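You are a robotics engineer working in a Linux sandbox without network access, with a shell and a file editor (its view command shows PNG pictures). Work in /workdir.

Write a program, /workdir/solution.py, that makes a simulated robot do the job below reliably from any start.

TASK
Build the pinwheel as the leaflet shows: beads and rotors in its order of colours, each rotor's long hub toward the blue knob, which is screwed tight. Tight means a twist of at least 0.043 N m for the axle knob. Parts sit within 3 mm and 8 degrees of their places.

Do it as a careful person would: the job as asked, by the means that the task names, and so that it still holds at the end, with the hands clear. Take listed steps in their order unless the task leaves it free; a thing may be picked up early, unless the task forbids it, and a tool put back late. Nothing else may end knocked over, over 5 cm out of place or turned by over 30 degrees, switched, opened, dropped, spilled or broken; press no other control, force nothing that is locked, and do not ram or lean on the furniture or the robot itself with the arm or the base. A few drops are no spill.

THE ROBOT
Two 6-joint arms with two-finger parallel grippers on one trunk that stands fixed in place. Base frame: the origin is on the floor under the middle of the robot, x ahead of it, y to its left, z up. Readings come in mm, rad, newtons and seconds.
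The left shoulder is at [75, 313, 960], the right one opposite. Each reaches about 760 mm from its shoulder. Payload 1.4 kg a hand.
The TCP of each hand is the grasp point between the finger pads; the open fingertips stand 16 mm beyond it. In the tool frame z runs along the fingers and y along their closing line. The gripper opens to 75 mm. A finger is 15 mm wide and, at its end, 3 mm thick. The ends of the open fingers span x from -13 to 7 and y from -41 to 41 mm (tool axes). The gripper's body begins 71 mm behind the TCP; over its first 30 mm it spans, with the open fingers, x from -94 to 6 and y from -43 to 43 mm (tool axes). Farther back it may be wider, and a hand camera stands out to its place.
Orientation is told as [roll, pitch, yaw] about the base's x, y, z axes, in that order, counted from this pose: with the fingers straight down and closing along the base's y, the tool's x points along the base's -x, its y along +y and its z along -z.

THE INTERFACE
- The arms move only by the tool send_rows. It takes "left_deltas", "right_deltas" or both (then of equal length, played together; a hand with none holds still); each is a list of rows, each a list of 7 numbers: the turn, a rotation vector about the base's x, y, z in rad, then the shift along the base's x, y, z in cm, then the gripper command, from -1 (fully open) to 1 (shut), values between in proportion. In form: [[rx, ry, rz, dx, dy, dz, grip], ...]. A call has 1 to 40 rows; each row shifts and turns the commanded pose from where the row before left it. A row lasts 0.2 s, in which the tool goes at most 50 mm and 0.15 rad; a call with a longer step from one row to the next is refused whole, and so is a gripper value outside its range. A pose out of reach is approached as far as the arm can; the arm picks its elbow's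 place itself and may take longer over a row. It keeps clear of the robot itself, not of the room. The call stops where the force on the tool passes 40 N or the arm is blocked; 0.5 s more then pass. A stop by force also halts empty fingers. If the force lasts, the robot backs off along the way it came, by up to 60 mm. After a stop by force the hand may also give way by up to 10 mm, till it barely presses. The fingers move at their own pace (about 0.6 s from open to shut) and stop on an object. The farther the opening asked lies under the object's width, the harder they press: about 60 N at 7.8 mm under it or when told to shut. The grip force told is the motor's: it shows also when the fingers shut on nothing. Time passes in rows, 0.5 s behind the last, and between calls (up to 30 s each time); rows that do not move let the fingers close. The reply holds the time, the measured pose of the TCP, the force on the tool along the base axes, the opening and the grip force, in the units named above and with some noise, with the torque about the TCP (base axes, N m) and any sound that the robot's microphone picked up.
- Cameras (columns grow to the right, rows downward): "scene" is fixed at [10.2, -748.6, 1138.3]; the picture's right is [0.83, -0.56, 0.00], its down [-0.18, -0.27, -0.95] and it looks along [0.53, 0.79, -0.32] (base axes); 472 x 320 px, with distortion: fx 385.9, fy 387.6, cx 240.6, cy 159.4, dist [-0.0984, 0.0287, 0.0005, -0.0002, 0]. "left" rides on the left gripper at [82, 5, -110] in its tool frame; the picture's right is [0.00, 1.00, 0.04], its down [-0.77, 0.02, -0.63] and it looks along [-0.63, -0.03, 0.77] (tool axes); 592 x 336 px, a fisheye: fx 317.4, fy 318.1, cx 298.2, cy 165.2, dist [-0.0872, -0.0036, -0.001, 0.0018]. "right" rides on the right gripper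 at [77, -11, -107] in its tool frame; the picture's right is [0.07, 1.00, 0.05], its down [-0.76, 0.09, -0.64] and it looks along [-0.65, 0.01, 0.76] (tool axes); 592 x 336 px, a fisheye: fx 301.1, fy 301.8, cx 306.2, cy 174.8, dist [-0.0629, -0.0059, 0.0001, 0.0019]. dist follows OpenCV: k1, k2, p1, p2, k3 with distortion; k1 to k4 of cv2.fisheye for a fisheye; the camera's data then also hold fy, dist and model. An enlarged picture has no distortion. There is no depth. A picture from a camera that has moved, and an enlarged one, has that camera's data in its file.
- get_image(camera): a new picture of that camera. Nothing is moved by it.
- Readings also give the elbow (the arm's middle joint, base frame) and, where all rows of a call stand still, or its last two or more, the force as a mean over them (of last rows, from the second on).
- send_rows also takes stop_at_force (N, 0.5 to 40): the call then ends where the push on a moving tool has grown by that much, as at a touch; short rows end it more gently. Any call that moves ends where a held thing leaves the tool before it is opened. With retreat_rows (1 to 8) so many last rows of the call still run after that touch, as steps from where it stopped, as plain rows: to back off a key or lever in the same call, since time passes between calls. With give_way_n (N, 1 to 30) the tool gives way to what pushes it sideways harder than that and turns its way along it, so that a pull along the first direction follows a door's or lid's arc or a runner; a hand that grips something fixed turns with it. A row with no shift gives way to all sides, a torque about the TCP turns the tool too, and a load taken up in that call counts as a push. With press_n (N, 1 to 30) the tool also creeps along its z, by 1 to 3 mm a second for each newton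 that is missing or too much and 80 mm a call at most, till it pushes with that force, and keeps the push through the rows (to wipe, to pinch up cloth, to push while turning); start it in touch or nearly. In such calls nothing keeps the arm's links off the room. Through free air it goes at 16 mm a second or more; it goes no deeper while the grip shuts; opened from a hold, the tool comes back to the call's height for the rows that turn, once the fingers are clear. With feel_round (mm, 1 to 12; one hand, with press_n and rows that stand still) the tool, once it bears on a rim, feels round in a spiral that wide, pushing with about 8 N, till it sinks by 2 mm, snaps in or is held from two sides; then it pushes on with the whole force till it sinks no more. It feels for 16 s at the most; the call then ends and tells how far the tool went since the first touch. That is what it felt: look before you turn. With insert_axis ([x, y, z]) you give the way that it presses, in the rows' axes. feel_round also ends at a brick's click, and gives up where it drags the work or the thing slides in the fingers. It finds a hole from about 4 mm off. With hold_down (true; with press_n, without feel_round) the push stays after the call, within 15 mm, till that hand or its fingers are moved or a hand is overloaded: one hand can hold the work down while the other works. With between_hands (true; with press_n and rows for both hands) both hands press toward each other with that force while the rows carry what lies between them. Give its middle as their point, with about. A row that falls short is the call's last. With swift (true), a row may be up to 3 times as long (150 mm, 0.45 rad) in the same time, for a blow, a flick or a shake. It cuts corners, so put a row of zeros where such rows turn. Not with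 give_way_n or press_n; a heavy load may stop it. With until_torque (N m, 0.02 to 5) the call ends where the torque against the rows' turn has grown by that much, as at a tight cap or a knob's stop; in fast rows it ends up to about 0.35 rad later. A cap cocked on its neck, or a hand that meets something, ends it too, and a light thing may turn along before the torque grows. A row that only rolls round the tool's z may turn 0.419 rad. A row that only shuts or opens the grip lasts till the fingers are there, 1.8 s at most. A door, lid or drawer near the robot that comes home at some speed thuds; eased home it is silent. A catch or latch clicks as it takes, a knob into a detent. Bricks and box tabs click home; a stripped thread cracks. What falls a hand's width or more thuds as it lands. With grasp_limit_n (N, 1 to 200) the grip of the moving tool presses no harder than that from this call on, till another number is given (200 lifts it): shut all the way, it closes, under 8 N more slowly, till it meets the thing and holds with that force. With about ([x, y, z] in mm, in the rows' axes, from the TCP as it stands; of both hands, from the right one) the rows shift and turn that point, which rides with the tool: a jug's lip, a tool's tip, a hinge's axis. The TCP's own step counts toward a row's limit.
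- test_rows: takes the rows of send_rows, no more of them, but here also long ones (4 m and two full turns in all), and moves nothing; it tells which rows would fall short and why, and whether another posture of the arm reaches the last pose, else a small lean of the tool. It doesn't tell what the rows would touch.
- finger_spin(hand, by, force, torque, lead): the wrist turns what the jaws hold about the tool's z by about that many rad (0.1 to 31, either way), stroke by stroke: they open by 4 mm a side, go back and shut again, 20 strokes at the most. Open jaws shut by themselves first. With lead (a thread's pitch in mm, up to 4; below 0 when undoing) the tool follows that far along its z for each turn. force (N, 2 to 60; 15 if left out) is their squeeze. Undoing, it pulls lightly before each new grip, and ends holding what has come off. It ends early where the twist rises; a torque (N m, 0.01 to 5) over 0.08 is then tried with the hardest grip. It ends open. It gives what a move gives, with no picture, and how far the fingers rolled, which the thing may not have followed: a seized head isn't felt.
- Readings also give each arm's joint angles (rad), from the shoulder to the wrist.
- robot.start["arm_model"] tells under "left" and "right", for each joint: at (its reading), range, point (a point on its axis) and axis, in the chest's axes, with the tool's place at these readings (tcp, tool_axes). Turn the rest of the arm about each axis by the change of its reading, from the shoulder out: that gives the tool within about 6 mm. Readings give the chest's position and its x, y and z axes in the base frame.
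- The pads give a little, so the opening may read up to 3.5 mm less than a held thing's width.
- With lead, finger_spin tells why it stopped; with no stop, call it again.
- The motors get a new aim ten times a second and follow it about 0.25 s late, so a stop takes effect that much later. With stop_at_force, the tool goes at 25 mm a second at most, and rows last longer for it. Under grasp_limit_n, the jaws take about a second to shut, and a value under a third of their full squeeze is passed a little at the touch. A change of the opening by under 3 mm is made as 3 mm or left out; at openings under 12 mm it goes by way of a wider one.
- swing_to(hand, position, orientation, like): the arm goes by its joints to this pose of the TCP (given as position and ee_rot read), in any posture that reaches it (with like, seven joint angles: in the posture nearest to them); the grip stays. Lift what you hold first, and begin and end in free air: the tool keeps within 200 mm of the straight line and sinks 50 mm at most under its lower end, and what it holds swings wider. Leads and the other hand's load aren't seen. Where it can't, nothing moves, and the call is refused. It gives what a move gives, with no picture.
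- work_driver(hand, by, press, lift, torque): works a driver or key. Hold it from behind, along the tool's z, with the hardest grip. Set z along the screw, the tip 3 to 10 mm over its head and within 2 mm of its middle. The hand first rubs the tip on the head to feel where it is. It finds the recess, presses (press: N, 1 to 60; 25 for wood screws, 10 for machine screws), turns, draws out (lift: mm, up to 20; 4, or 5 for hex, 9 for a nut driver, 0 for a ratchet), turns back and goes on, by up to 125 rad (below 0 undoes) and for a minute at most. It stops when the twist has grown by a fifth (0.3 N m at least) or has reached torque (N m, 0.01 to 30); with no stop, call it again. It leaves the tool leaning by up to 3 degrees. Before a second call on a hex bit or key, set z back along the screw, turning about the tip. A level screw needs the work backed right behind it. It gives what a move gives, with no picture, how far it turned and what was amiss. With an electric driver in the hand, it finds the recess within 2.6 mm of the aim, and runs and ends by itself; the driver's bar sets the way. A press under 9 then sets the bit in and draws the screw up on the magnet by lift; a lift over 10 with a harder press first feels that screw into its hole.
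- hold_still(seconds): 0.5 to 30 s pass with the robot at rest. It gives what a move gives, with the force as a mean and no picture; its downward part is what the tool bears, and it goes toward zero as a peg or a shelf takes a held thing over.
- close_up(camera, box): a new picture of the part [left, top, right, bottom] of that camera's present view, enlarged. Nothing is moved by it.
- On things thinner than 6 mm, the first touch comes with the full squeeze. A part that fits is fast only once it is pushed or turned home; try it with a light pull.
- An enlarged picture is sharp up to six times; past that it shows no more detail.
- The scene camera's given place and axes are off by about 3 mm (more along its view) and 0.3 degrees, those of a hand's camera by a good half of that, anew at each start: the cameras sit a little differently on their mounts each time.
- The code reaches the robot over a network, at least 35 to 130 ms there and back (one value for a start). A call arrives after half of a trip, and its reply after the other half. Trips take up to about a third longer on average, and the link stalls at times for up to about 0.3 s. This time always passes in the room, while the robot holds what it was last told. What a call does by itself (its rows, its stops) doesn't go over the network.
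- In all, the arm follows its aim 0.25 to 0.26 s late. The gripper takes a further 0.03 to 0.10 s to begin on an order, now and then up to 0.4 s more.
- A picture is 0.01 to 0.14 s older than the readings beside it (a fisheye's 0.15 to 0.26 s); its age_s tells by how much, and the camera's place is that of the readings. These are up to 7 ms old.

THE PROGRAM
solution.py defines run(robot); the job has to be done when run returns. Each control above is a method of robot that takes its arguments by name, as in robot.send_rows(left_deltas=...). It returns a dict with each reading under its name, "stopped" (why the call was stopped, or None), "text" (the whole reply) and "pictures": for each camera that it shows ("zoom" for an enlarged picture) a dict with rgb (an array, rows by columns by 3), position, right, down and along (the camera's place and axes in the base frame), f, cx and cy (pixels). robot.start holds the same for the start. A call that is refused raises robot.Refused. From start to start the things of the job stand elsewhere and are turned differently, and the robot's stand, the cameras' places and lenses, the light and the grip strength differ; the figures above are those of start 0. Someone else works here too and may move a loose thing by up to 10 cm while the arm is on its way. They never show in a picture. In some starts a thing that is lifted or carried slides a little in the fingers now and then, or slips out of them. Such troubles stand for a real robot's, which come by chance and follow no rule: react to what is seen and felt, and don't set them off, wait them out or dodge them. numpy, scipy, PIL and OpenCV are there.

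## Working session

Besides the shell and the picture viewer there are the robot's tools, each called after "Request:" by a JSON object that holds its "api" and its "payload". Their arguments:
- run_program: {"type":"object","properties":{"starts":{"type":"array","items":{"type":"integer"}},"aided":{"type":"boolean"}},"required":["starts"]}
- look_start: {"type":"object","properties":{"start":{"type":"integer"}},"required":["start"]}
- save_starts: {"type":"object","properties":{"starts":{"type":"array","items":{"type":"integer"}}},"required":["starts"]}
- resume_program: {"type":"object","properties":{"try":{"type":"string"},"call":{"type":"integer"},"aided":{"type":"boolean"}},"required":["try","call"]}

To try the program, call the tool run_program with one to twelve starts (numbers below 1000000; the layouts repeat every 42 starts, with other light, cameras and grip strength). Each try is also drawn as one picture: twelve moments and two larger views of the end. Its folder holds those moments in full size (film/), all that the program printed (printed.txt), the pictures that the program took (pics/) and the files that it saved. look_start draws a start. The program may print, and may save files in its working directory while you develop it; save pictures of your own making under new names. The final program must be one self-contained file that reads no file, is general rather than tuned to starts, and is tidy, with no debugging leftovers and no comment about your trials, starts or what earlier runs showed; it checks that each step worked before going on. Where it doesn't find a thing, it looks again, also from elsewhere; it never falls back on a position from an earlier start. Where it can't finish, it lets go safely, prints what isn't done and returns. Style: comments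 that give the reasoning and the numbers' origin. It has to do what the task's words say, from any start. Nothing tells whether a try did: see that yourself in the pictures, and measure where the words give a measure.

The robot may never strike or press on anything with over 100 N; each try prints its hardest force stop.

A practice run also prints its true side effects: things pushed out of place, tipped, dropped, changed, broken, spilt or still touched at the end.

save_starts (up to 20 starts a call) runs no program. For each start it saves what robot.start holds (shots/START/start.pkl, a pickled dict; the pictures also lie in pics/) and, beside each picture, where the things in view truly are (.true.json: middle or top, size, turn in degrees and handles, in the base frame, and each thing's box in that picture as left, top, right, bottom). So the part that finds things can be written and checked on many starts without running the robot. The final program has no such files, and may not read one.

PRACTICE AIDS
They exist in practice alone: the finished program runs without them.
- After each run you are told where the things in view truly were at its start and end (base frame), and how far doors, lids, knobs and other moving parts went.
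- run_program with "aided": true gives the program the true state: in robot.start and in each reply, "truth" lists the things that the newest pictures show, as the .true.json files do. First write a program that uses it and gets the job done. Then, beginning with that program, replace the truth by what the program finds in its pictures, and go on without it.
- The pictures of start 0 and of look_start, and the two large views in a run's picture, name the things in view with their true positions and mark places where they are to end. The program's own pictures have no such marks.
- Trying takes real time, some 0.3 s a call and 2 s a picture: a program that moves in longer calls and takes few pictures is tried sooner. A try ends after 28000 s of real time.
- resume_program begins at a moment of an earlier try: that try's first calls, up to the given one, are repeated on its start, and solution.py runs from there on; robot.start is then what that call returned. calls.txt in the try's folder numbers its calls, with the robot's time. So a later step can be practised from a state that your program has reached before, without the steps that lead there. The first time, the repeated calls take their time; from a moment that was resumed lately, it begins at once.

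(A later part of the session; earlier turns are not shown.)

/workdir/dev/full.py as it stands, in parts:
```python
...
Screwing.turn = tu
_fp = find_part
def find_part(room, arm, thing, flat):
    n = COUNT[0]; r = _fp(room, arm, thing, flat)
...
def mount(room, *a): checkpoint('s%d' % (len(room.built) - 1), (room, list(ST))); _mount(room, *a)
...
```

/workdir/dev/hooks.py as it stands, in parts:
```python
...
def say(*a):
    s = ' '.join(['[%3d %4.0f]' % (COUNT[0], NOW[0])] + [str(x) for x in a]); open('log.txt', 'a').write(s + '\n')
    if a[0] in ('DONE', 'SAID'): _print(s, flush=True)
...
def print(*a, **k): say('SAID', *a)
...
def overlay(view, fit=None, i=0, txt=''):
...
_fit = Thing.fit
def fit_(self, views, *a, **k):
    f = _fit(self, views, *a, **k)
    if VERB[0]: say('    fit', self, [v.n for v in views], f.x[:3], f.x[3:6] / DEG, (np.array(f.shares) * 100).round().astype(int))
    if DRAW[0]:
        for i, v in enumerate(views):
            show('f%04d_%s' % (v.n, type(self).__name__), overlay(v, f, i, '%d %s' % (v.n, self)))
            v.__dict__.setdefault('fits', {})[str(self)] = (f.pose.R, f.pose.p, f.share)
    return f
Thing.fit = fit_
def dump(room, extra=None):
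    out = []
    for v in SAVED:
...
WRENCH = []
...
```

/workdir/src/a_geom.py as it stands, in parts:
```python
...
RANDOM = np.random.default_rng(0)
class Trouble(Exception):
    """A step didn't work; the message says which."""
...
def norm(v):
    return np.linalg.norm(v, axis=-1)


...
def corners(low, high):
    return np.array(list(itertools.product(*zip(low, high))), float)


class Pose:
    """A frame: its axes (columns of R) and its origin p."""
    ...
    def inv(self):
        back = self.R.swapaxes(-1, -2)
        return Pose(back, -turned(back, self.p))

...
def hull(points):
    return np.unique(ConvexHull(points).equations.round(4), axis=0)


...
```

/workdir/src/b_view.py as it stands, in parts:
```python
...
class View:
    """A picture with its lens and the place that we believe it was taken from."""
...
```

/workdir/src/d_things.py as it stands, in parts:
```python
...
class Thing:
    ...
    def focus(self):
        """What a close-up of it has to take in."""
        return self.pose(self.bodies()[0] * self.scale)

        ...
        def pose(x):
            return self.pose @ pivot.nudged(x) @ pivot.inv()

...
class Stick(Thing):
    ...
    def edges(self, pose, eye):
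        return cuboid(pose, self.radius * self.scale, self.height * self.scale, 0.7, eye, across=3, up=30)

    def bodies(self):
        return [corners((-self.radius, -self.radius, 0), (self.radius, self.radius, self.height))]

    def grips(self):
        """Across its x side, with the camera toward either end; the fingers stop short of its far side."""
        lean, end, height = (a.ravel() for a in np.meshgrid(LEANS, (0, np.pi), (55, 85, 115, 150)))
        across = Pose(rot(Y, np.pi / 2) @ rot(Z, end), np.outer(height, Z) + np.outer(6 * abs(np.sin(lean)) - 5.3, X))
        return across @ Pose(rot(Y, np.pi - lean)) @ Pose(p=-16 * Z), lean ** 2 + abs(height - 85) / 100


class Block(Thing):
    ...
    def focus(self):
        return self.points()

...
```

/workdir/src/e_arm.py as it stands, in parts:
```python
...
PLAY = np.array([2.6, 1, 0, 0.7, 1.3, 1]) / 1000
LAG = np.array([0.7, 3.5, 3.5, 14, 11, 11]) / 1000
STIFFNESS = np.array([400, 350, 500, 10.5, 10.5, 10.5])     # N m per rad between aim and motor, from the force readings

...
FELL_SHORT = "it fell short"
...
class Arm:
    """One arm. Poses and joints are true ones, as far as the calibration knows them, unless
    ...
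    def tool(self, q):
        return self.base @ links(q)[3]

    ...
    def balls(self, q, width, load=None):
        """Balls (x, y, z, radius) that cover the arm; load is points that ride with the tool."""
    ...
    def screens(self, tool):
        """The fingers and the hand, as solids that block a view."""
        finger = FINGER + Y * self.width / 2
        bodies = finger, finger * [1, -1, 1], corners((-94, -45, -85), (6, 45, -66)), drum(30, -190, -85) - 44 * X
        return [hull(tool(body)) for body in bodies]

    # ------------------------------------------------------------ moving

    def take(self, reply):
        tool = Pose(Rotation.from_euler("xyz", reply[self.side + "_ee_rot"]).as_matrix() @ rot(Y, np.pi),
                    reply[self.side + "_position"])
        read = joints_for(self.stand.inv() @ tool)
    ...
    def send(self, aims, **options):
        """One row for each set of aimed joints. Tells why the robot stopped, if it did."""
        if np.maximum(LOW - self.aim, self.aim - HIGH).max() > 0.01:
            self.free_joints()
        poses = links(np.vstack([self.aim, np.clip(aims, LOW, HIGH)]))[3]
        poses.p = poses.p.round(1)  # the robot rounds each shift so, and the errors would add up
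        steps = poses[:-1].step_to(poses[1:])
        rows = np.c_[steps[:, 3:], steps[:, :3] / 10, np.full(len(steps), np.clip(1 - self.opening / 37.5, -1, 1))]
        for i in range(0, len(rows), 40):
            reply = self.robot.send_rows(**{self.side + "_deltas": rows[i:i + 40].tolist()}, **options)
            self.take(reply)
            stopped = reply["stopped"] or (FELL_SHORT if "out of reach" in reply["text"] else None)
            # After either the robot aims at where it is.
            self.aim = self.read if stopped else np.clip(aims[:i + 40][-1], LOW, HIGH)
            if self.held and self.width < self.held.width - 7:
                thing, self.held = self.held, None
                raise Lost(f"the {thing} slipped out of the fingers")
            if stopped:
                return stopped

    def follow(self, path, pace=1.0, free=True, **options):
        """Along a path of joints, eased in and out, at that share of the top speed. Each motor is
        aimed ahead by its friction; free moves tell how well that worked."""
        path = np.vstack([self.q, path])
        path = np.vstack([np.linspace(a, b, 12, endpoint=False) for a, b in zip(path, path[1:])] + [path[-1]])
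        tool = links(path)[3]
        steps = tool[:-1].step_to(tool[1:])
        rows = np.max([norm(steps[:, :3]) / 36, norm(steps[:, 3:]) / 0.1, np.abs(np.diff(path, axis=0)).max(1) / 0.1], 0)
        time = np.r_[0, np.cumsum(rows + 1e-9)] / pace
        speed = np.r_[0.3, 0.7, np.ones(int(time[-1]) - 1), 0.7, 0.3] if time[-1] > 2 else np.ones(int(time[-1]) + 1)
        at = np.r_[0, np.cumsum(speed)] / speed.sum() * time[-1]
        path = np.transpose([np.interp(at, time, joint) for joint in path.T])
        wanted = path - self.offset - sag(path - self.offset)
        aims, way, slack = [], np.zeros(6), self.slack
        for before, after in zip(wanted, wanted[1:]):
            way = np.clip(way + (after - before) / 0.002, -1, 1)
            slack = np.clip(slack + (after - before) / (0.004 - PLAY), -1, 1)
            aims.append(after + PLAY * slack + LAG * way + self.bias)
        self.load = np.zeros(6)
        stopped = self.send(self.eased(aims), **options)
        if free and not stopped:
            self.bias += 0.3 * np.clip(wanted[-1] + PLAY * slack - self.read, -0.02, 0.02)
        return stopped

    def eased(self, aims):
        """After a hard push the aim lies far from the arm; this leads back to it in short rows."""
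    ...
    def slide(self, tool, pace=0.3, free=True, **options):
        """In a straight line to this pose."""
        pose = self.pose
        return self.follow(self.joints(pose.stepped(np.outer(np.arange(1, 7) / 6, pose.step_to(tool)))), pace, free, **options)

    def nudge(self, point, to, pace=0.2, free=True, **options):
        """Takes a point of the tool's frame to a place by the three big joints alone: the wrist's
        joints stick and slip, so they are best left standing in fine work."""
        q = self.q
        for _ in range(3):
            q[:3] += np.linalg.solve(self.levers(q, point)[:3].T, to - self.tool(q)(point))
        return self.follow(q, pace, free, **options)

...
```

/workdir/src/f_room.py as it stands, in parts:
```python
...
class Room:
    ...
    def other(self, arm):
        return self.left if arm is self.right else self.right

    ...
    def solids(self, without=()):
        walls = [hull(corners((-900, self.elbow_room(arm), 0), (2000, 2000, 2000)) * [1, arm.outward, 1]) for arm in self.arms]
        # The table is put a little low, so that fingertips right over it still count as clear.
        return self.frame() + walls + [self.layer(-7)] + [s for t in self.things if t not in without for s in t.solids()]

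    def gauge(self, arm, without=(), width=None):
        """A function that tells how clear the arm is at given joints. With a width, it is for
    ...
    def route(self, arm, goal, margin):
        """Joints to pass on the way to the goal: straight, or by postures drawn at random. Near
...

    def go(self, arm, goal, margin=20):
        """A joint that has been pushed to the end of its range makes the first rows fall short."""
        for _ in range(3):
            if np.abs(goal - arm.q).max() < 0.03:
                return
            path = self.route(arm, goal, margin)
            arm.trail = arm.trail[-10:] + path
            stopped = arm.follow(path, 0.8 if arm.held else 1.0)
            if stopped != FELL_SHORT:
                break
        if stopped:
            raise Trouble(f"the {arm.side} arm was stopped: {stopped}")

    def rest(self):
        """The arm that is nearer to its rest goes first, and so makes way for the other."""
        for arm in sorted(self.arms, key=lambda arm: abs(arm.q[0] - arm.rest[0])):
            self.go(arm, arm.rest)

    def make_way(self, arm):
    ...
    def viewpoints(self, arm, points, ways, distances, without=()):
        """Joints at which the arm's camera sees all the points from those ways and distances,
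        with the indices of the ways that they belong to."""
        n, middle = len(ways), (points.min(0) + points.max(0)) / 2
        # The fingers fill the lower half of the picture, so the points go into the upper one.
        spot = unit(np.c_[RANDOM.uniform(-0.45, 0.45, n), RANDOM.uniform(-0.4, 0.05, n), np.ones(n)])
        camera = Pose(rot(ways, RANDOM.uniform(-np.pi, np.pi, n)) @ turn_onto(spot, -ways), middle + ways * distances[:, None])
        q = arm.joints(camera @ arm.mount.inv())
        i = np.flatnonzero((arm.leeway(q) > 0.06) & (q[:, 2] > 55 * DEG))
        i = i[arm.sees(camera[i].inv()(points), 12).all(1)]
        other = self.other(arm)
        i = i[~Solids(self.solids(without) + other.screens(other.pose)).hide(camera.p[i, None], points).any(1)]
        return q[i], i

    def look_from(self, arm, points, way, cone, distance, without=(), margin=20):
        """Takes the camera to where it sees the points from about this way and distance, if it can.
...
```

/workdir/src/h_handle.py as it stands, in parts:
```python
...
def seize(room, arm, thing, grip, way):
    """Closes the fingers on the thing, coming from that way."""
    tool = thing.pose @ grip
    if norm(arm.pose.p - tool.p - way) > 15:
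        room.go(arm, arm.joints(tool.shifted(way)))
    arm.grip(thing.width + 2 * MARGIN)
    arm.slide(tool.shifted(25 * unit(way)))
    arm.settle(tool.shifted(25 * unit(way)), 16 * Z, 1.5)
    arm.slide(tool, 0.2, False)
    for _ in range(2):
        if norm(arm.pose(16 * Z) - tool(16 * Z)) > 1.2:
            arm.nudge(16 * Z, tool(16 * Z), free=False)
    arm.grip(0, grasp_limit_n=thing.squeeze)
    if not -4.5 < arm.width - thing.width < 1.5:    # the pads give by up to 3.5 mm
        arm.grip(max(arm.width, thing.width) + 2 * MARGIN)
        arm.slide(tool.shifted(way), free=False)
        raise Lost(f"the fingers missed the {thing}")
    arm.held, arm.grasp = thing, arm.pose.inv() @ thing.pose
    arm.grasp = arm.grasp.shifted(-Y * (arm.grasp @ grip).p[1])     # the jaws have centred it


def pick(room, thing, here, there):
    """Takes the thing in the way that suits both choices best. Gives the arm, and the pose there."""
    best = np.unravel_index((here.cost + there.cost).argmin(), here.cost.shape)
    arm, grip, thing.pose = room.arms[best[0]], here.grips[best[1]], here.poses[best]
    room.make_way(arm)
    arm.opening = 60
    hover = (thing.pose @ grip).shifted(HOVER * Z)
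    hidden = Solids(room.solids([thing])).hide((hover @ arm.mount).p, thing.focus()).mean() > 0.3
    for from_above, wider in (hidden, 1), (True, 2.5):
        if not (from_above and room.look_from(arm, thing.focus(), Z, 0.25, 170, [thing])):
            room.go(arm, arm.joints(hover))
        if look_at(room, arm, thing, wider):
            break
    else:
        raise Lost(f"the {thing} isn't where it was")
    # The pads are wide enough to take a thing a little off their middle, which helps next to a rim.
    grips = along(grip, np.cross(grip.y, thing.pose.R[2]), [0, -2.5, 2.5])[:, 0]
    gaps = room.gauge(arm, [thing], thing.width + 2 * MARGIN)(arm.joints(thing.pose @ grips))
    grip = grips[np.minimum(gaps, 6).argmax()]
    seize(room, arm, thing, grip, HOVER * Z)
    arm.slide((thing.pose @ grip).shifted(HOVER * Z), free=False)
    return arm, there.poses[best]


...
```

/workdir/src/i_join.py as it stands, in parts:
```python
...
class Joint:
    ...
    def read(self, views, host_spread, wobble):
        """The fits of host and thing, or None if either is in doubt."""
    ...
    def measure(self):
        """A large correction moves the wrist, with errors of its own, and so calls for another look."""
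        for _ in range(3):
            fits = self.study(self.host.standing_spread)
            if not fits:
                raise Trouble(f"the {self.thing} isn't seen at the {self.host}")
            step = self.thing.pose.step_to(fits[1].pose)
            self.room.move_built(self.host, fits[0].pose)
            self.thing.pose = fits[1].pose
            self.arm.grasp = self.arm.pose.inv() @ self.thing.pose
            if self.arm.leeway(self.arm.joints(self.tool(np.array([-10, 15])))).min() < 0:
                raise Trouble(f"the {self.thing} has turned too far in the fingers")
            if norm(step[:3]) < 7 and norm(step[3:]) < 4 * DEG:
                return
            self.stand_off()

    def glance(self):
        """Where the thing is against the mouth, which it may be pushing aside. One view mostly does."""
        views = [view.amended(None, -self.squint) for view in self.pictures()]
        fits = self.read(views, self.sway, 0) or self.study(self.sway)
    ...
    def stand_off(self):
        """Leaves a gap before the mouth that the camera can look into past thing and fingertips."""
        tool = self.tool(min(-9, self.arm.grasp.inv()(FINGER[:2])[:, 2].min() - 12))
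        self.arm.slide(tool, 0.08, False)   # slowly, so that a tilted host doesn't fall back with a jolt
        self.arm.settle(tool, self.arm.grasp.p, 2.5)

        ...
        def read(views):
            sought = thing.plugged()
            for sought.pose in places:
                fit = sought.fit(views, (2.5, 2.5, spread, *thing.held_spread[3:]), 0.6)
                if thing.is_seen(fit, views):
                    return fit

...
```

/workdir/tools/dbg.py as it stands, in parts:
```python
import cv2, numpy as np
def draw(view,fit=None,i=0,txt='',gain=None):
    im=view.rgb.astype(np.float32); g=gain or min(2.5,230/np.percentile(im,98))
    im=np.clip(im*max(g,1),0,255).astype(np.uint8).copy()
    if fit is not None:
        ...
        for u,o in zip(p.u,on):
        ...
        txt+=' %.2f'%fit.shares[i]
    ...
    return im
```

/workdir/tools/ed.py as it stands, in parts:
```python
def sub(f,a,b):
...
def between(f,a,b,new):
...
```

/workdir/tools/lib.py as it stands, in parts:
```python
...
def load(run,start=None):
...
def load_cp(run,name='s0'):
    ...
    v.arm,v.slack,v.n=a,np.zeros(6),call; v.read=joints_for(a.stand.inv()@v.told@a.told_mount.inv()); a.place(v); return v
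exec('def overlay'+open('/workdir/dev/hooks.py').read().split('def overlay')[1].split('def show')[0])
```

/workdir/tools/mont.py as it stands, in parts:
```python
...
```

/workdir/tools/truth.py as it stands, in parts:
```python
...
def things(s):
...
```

```bash
cd /workdir; grep -h TEXT runs/053_start91/log.txt runs/055_start132/log.txt | cut -c1-170; python - <<'E'
exec(open('/workdir/tools/lib.py').read())
out=[]
for d in sorted(glob.glob('runs/05[356]_start*')):
    r=os.path.basename(d); L=pickle.load(open(d+'/log.pkl','rb')); room=load_cp(r,'s0'); best={}
    for w in L['wrench']:
        a=getattr(room,w[1]); a.read=w[4]
        if w[0]<140 or norm(room.left.pose.p-room.right.pose.p)>330: continue
        b,rb=room.left.balls(room.left.q,40); c,rc=room.right.balls(room.right.q,40); D=cdist(b,c)-rb[:,None]-rc; k=tuple(map(int,np.unravel_index(D.argmin(),D.shape)))
        if D.min()<best.get(k,(38,))[0]: best[k]=(D.min(),r,w[0],k)
    out+=sorted(best.values())[:2]
for o in sorted(out): print('%.0f'%o[0],*o[1:],end=' | ')
E
```

```text
[830 1802] TEXT heard: thud, thud, thud
[490 1032] TEXT right hand out of reach, approached as far as the arm can: row 16 (row 16: the arm would meet the other arm; short by 4.0 mm and 0.035 rad)
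-2 053_start94 724 (44, 21) | -1 056_start170 423 (32, 2) | -1 056_start170 427 (35, 7) | 0 053_start94 727 (43, 38) | 1 053_start58 380 (0, 13) | 2 056_start187 432 (3, 9) | 3 056_start179 535 (38, 21) | 3 055_start143 360 (3, 33) | 4 056_start185 566 (7, 21) | 5 055_start132 490 (38, 45) | 6 055_start138 219 (57, 44) | 6 056_start187 429 (3, 7) | 6 056_start185 371 (0, 33) | 7 053_start51 447 (43, 21) | 7 056_start169 608 (13, 21) | 7 055_start128 366 (25, 43) | 7 056_start171 490 (0, 22) | 8 053_start58 377 (22, 16) | 10 055_start136 675 (21, 7) | 10 055_start143 357 (2, 30) | 10 055_start133 206 (1, 16) | 10 055_start139 560 (22, 36) | 11 055_start126 168 (43, 16) | 12 055_start130 331 (3, 16) | 13 055_start141 574 (60, 38) | 13 055_start134 431 (26, 33) | 13 055_start132 171 (0, 14) | 13 056_start172 454 (43, 21) | 14 053_start91 272 (3, 16) | 14 056_start171 487 (0, 26) | 14 056_start173 606 (7, 43) | 14 056_start181 440 (33, 22) | 14 056_start173 429 (33, 10) | 14 053_start85 614 (35, 21) | 14 053_start91 966 (3, 4) | 14 056_start169 605 (16, 21) | 15 055_start130 388 (0, 3) | 15 055_start140 454 (43, 21) | 15 055_start126 633 (25, 17) | 16 053_start102 302 (57, 47) | 16 053_start87 314 (46, 3) | 16 053_start85 571 (13, 4) | 17 056_start179 242 (16, 14) | 17 055_start133 203 (3, 15) | 18 053_start87 415 (16, 10) | 18 056_start175 380 (23, 10) | 18 053_start61 259 (38, 29) | 18 053_start89 610 (3, 14) | 19 055_start138 293 (36, 16) | 19 056_start175 425 (32, 7) | 19 055_start128 363 (23, 43) | 19 053_start89 606 (3, 11) | 19 055_start140 414 (16, 21) | 19 056_start186 250 (34, 0) | 19 055_start139 557 (25, 36) | 20 056_start181 437 (30, 22) | 20 056_start172 353 (22, 7) | 21 055_start141 264 (25, 22) | 21 055_start134 428 (26, 30) | 21 053_start51 337 (3, 8) | 22 056_start168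 205 (51, 43) | 22 053_start57 278 (39, 0) | 22 053_start86 212 (60, 64) | 22 053_start95 188 (43, 10) | 23 053_start95 379 (0, 0) | 23 053_start86 554 (25, 36) | 24 053_start61 351 (15, 21) | 24 056_start186 592 (43, 57) | 25 055_start136 315 (57, 57) | 26 053_start57 373 (22, 13) | 27 056_start168 199 (46, 21) | 28 053_start102 440 (23, 60) | 
```

```bash
cd /workdir; cat > /tmp/e15.py <<'E'
exec(open('/workdir/tools/ed.py').read())
f='src/e_arm.py'
sub(f,"STIFFNESS = np","TRAIL = np.array([15, 25, 30, 60, 40, 40]) / 1000           # the most that a free motor rests off its aim\nSTIFFNESS = np")
sub(f,"""            self.bias += 0.3 * np.clip(wanted[-1] + PLAY * slack - self.read, -0.02, 0.02)
""","""            self.bias += 0.3 * np.clip(wanted[-1] + PLAY * slack - self.read, -0.02, 0.02)
            if (np.abs(self.aim - self.read) > MOST_LAG).any():     # the robot's aim isn't where we took it to be
                self.aim, self.bias = self.read + LAG * way, np.zeros(6)
""")
sub(f,"TRAIL = np.array([15, 25, 30, 60, 40, 40]) / 1000           #","MOST_LAG = np.array([15, 25, 30, 60, 40, 40]) / 1000        #")
sub(f,"# After either the robot aims at where it is.","# After either the robot mostly aims at where it is.")
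sub(f,"""        return [hull(tool(body)) for body in bodies]
""","""        return [hull(tool(body)) for body in bodies]

    def bulk(self):
        \"\"\"What blocks the other camera's view: the hand, and this camera on its bracket.\"\"\"
        camera, root = self.mount(corners((-13, -13, -24), (13, 13, 2))), corners((0, -5, -123), (5, 5, -113))
        return self.screens(self.pose) + [hull(self.pose(np.vstack([camera, root])))]
""")
f='src/f_room.py'
s=open('/workdir/'+f).read().replace("other.screens(other.pose)","other.bulk()"); open('/workdir/'+f,'w').write(s)
between(f,"    def go(self, arm, goal, margin=20):","    def rest(self):",'''    def go(self, arm, goal, margin=20):
        """Rows fall short where the robot finds the arm too near itself. A step into the open frees it."""
        for _ in range(4):
            if np.abs(goal - arm.q).max() < 0.03:
                return
            path = self.route(arm, goal, margin)
            arm.trail = arm.trail[-10:] + path
            stopped = arm.follow(path, 0.8 if arm.held else 1.0)
            if stopped != FELL_SHORT:
                break
            there, steps = np.abs(goal - arm.q).max() < 0.05, RANDOM.normal(arm.q, 0.015, (300, 6))
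            arm.follow(steps[self.gauge(arm)(steps).argmax()], 0.4)
            if there:
                return
        if stopped:
            raise (NoWay if stopped == FELL_SHORT else Trouble)(f"the {arm.side} arm was stopped: {stopped}")

''')
f='src/i_join.py'
sub(f,"other.screens(other.pose)","other.bulk()")
sub(f,"""                return
            self.stand_off()

    def glance""","""                return
            self.stand_off()
        raise Trouble(f"the looks at the {self.thing} don't agree")

    def glance""")
f='src/d_things.py'
sub(f,"""0.7, eye, across=3, up=30)
""","""0.7, eye, across=3, up=30)

    def fit(self, views, spread, *more):
        \"\"\"Its long edges fit wherever it is along its length, and any edge across it may pass for its
        end. So after a middling fit, places all along are weighed by their hits less their misses.\"\"\"
        fit = super().fit(views, spread, *more)
        if fit.share > 0.95 or spread[2] < 1:
            return fit
        shifts, narrow = np.arange(-100, 101, 5), (*spread[:2], 1.5, *spread[3:])
        fits = [fit] + [Thing.fit(Stick(self.pose @ Pose(p=shift * Z)), views, narrow, *more) for shift in shifts]
        return fits[np.argmax([f.count * (2 * f.share - 1) for f in fits] - np.r_[0, 2 + abs(shifts) / 25])]
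""")
f='src/h_handle.py'
sub(f,"""    for from_above, wider in (hidden, 1), (True, 2.5):
        if not (from_above and room.look_from(arm, thing.focus(), Z, 0.25, 170, [thing])):""","""    size = norm(np.ptp(thing.focus(), axis=0))  # from the hover, the camera takes in about 150 mm
    for from_above, wider in (hidden or size > 165, 1), (True, 2.5):
        if not (from_above and room.look_from(arm, thing.focus(), Z, 0.25, 150 + size / 2, [thing])):""")
sub(f,"about 150 mm\n    for from_above","about 165 mm\n    for from_above")
sub(f,"""    arm.slide(tool, 0.2, False)
    for _ in range(2):
        if norm(arm.pose(16 * Z) - tool(16 * Z)) > 1.2:
            arm.nudge(16 * Z, tool(16 * Z), free=False)
""","""    stopped = arm.slide(tool, 0.2, False)
    for _ in range(2):
        if not stopped and norm(arm.pose(16 * Z) - tool(16 * Z)) > 1.2:
            stopped = arm.nudge(16 * Z, tool(16 * Z), free=False)
""")
f='dev/hooks.py'
sub(f,"""def fit_(self, views, *a, **k):
    f = _fit(self, views, *a, **k)
""","""def fit_(self, views, *a, _fit=_fit, **k):
    d, DRAW[0] = DRAW[0], False; f = _fit(self, views, *a, **k); DRAW[0] = d
    if d and isinstance(self, Stick) and abs(self.pose.inv()(f.pose.p)[2]) > 5: say('  stick along', self.pose.inv()(f.pose.p), f.share)
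""")
sub(f,"Thing.fit = fit_\n","Thing.fit = fit_\n_sfit = Stick.fit; Stick.fit = lambda *a, **k: fit_(*a, _fit=_sfit, **k)\n")
sub('dev/full.py',"_fp = find_part\n","""_fo = Arm.follow
def fo(s, *a, **k):
    r = _fo(s, *a, **k)
    if not s.bias.any() and COUNT[0] > 5: say('  resync', s.side, (WRENCH[-1][3] - WRENCH[-1][4]) * 1000)
    return r
Arm.follow = fo
_fp = find_part
""")
E
python /tmp/e15.py; grep -n "bulk" src/*.py | cut -c1-120; cat > /tmp/t6.py <<'E'
exec(open('/workdir/tools/lib.py').read())
ims=[]; n=0
for d in sorted(glob.glob('/workdir/runs/05[56]_start*'))[int(sys.argv[1])::2]:
    run=os.path.basename(d); L=pickle.load(open(d+'/log.pkl','rb')); room=load_cp(run,'s0')
    s1=[int(l[1:4]) for l in open(d+'/log.txt') if 'CHECKPOINT s1\n' in l]; s1=s1[0] if s1 else 230
    F=sorted([f for f in glob.glob(d+'/pics/*.png') if '/000_' not in f],key=lambda f:int(os.path.basename(f).split('_')[0]))
    for e,f in zip(L['views'],F):
        if 'wooden stick' not in e['fits'] or e['n']>s1: continue
        R,p,share=e['fits']['wooden stick']; n+=1
        if share>0.95 or share<0.55: continue
        j=json.load(open(f[:-3]+'json')); j['rgb']=np.array(Image.open(f).convert('RGB')); v=View(j); v.pose=Pose(e['R'],e['p']); v.screens=e['screens']+room.things[0].solids()
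        s=Stick(Pose(R,p)); t=time.time(); fit=s.fit([v],s.lying_spread if abs(R[2,2])<0.5 else s.held_spread,0.3); dz=s.pose.inv()(fit.pose.p)[2]
        print(run[-3:],e['n'],'L' if abs(R[2,2])<0.5 else 'H','%.2f %.2f %.0f'%(share,fit.share,dz),end='\n' if abs(dz)>4 else ' | ')
        if abs(dz)>4: cv2.imwrite(f'/tmp/st_{run[-3:]}_{e["n"]}.jpg',overlay(v,fit,0,f'{run[-3:]} {e["n"]} {dz:.0f}')[...,::-1])
print(n,time.time()-t)
E
rm -f /tmp/st_*; export OMP_NUM_THREADS=1 OPENBLAS_NUM_THREADS=1; (timeout 560 python /tmp/t6.py 0 > /tmp/a.txt 2>&1 & timeout 560 python /tmp/t6.py 1 > /tmp/b.txt 2>&1; wait); cat /tmp/a.txt /tmp/b.txt; python tools/mont.py /tmp/m.jpg 6 0.42 /tmp/st_*
```

```text
src/e_arm.py:143:    def bulk(self):
src/f_room.py:165:        i = i[~Solids(self.solids(without) + other.bulk()).hide(camera.p[i, None], points).any(1)]
src/f_room.py:180:        view.screens += other.bulk() + [s for t in self.things if t not in without for s in t.solids()
src/i_join.py:26:    seen = eye.sees(camera.inv()(focus), 0) & ~Solids(other.bulk()).hide(camera.p[:, None], focus)
/workdir/src/c_fit.py:86: RuntimeWarning: Mean of empty slice.
  score = soft[rows, at].mean(1) - 0.004 * ((trials + offset) ** 2).sum(1)
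numpy/_core/_methods.py:136: RuntimeWarning: invalid value encountered in divide
  ret = um.true_divide(
126 169 H 0.92 0.94 0 | 126 172 H 0.92 1.00 -0 | 126 181 H 0.93 0.93 -0 | 130 179 H 0.95 0.93 -2 | 130 181 H 0.95 1.00 -1 | 133 75 L 0.95 0.99 0 | 133 77 L 0.95 0.98 -1 | 133 152 H 0.92 1.00 1 | 133 155 H 0.92 0.94 -35
133 163 H 0.68 0.68 -1 | 136 150 H 0.88 0.94 -2 | 136 153 H 0.88 1.00 -1 | 136 162 H 0.90 0.90 -0 | 136 180 H 0.90 1.00 -0 | 136 183 H 0.90 1.00 1 | 136 219 H 0.86 0.94 9
136 221 H 0.86 0.93 -11
139 77 L 0.93 0.97 0 | 139 79 L 0.93 0.93 -0 | 139 140 L 0.89 0.89 0 | 139 151 H 0.93 0.78 -11
139 154 H 0.93 0.95 0 | 139 162 H 0.85 1.00 -20
139 177 H 0.93 0.92 0 | 139 179 H 0.93 0.98 -2 | 141 138 L 0.92 0.94 1 | 141 149 H 0.91 1.00 -0 | 141 152 H 0.91 1.00 0 | 141 160 H 0.80 1.00 -10
141 176 H 0.92 0.98 -1 | 141 178 H 0.92 0.97 22
168 146 L 0.80 0.80 0 | 168 161 L 0.65 0.65 -0 | 168 193 H 0.79 0.88 19
168 196 H 0.79 0.95 -40
168 200 H 0.76 0.93 19
168 203 H 0.76 1.00 18
168 207 H 0.69 0.72 -25
168 210 H 0.69 0.95 27
168 219 H 0.76 0.95 26
170 139 L 0.87 0.98 0 | 170 163 H 0.93 0.93 -0 | 172 153 H 0.88 1.00 -1 | 172 156 H 0.88 0.94 -0 | 175 83 L 0.84 1.00 -1 | 175 85 L 0.84 0.70 1 | 175 146 L 0.79 0.80 33
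175 156 H 0.71 0.93 38
175 159 H 0.56 1.00 37
175 165 H 0.71 0.79 -0 | 175 193 L 0.79 0.89 41
175 229 L 0.79 0.90 43
181 78 L 0.85 0.99 -1 | 181 80 L 0.85 0.93 0 | 181 153 H 0.89 0.96 4 | 181 156 H 0.89 1.00 0 | 181 179 H 0.83 0.96 -1 | 181 182 H 0.83 0.94 -1 | 181 196 H 0.94 0.90 -0 | 181 199 H 0.83 1.00 -5
181 236 H 0.90 0.90 0 | 181 258 H 0.93 0.97 -1 | 181 260 H 0.93 0.97 -0 | 186 170 H 0.89 0.89 -0 | 129 1.9280352592468262
128 164 H 0.93 0.93 -0 | 132 72 L 0.94 0.94 -2 | 132 74 L 0.94 1.00 0 | 132 135 L 0.91 0.96 -9
132 150 L 0.73 0.79 12
132 160 H 0.92 0.95 1 | 132 163 H 0.92 1.00 -2 | 132 191 H 0.93 0.95 8
132 193 H 0.93 0.95 -4 | 134 72 L 0.79 0.97 0 | 134 74 L 0.79 0.87 -3 | 134 154 L 0.88 0.88 -4 | 134 166 L 0.82 0.99 -0 | 134 177 H 0.90 1.00 0 | 134 180 H 0.90 1.00 -0 | 134 208 H 0.95 0.95 -1 | 134 210 H 0.95 0.97 -1 | 140 77 L 0.92 0.99 -0 | 140 79 L 0.92 1.00 -1 | 143 78 L 0.80 0.94 -1 | 143 80 L 0.80 1.00 0 | 143 178 H 0.89 1.00 0 | 143 180 H 0.89 0.91 3 | 169 158 H 0.91 0.96 1 | 169 161 H 0.91 0.82 -0 | 169 170 H 0.85 0.85 0 | 169 177 H 0.91 1.00 0 | 169 180 H 0.91 1.00 -0 | 171 144 L 0.78 0.78 -45
171 181 H 0.92 0.98 1 | 171 183 H 0.92 0.91 -3 | 173 142 L 0.91 0.89 4
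173 214 H 0.93 0.98 -4 | 173 216 H 0.93 0.98 -2 | 179 77 L 0.94 1.00 0 | 179 79 L 0.94 0.88 -0 | 179 140 L 0.95 0.97 4
179 165 H 0.92 1.00 0 | 179 168 H 0.92 0.90 -10
179 176 H 0.68 0.86 2 | 185 142 L 0.92 0.92 -10
185 152 H 0.91 1.00 0 | 185 155 H 0.91 1.00 -1 | 185 179 H 0.93 0.95 -3 | 185 181 H 0.93 0.98 -0 | 187 140 L 0.93 0.88 0 | 187 151 H 0.93 0.82 1 | 187 154 H 0.93 1.00 0 | 110 0.0647575855255127
```

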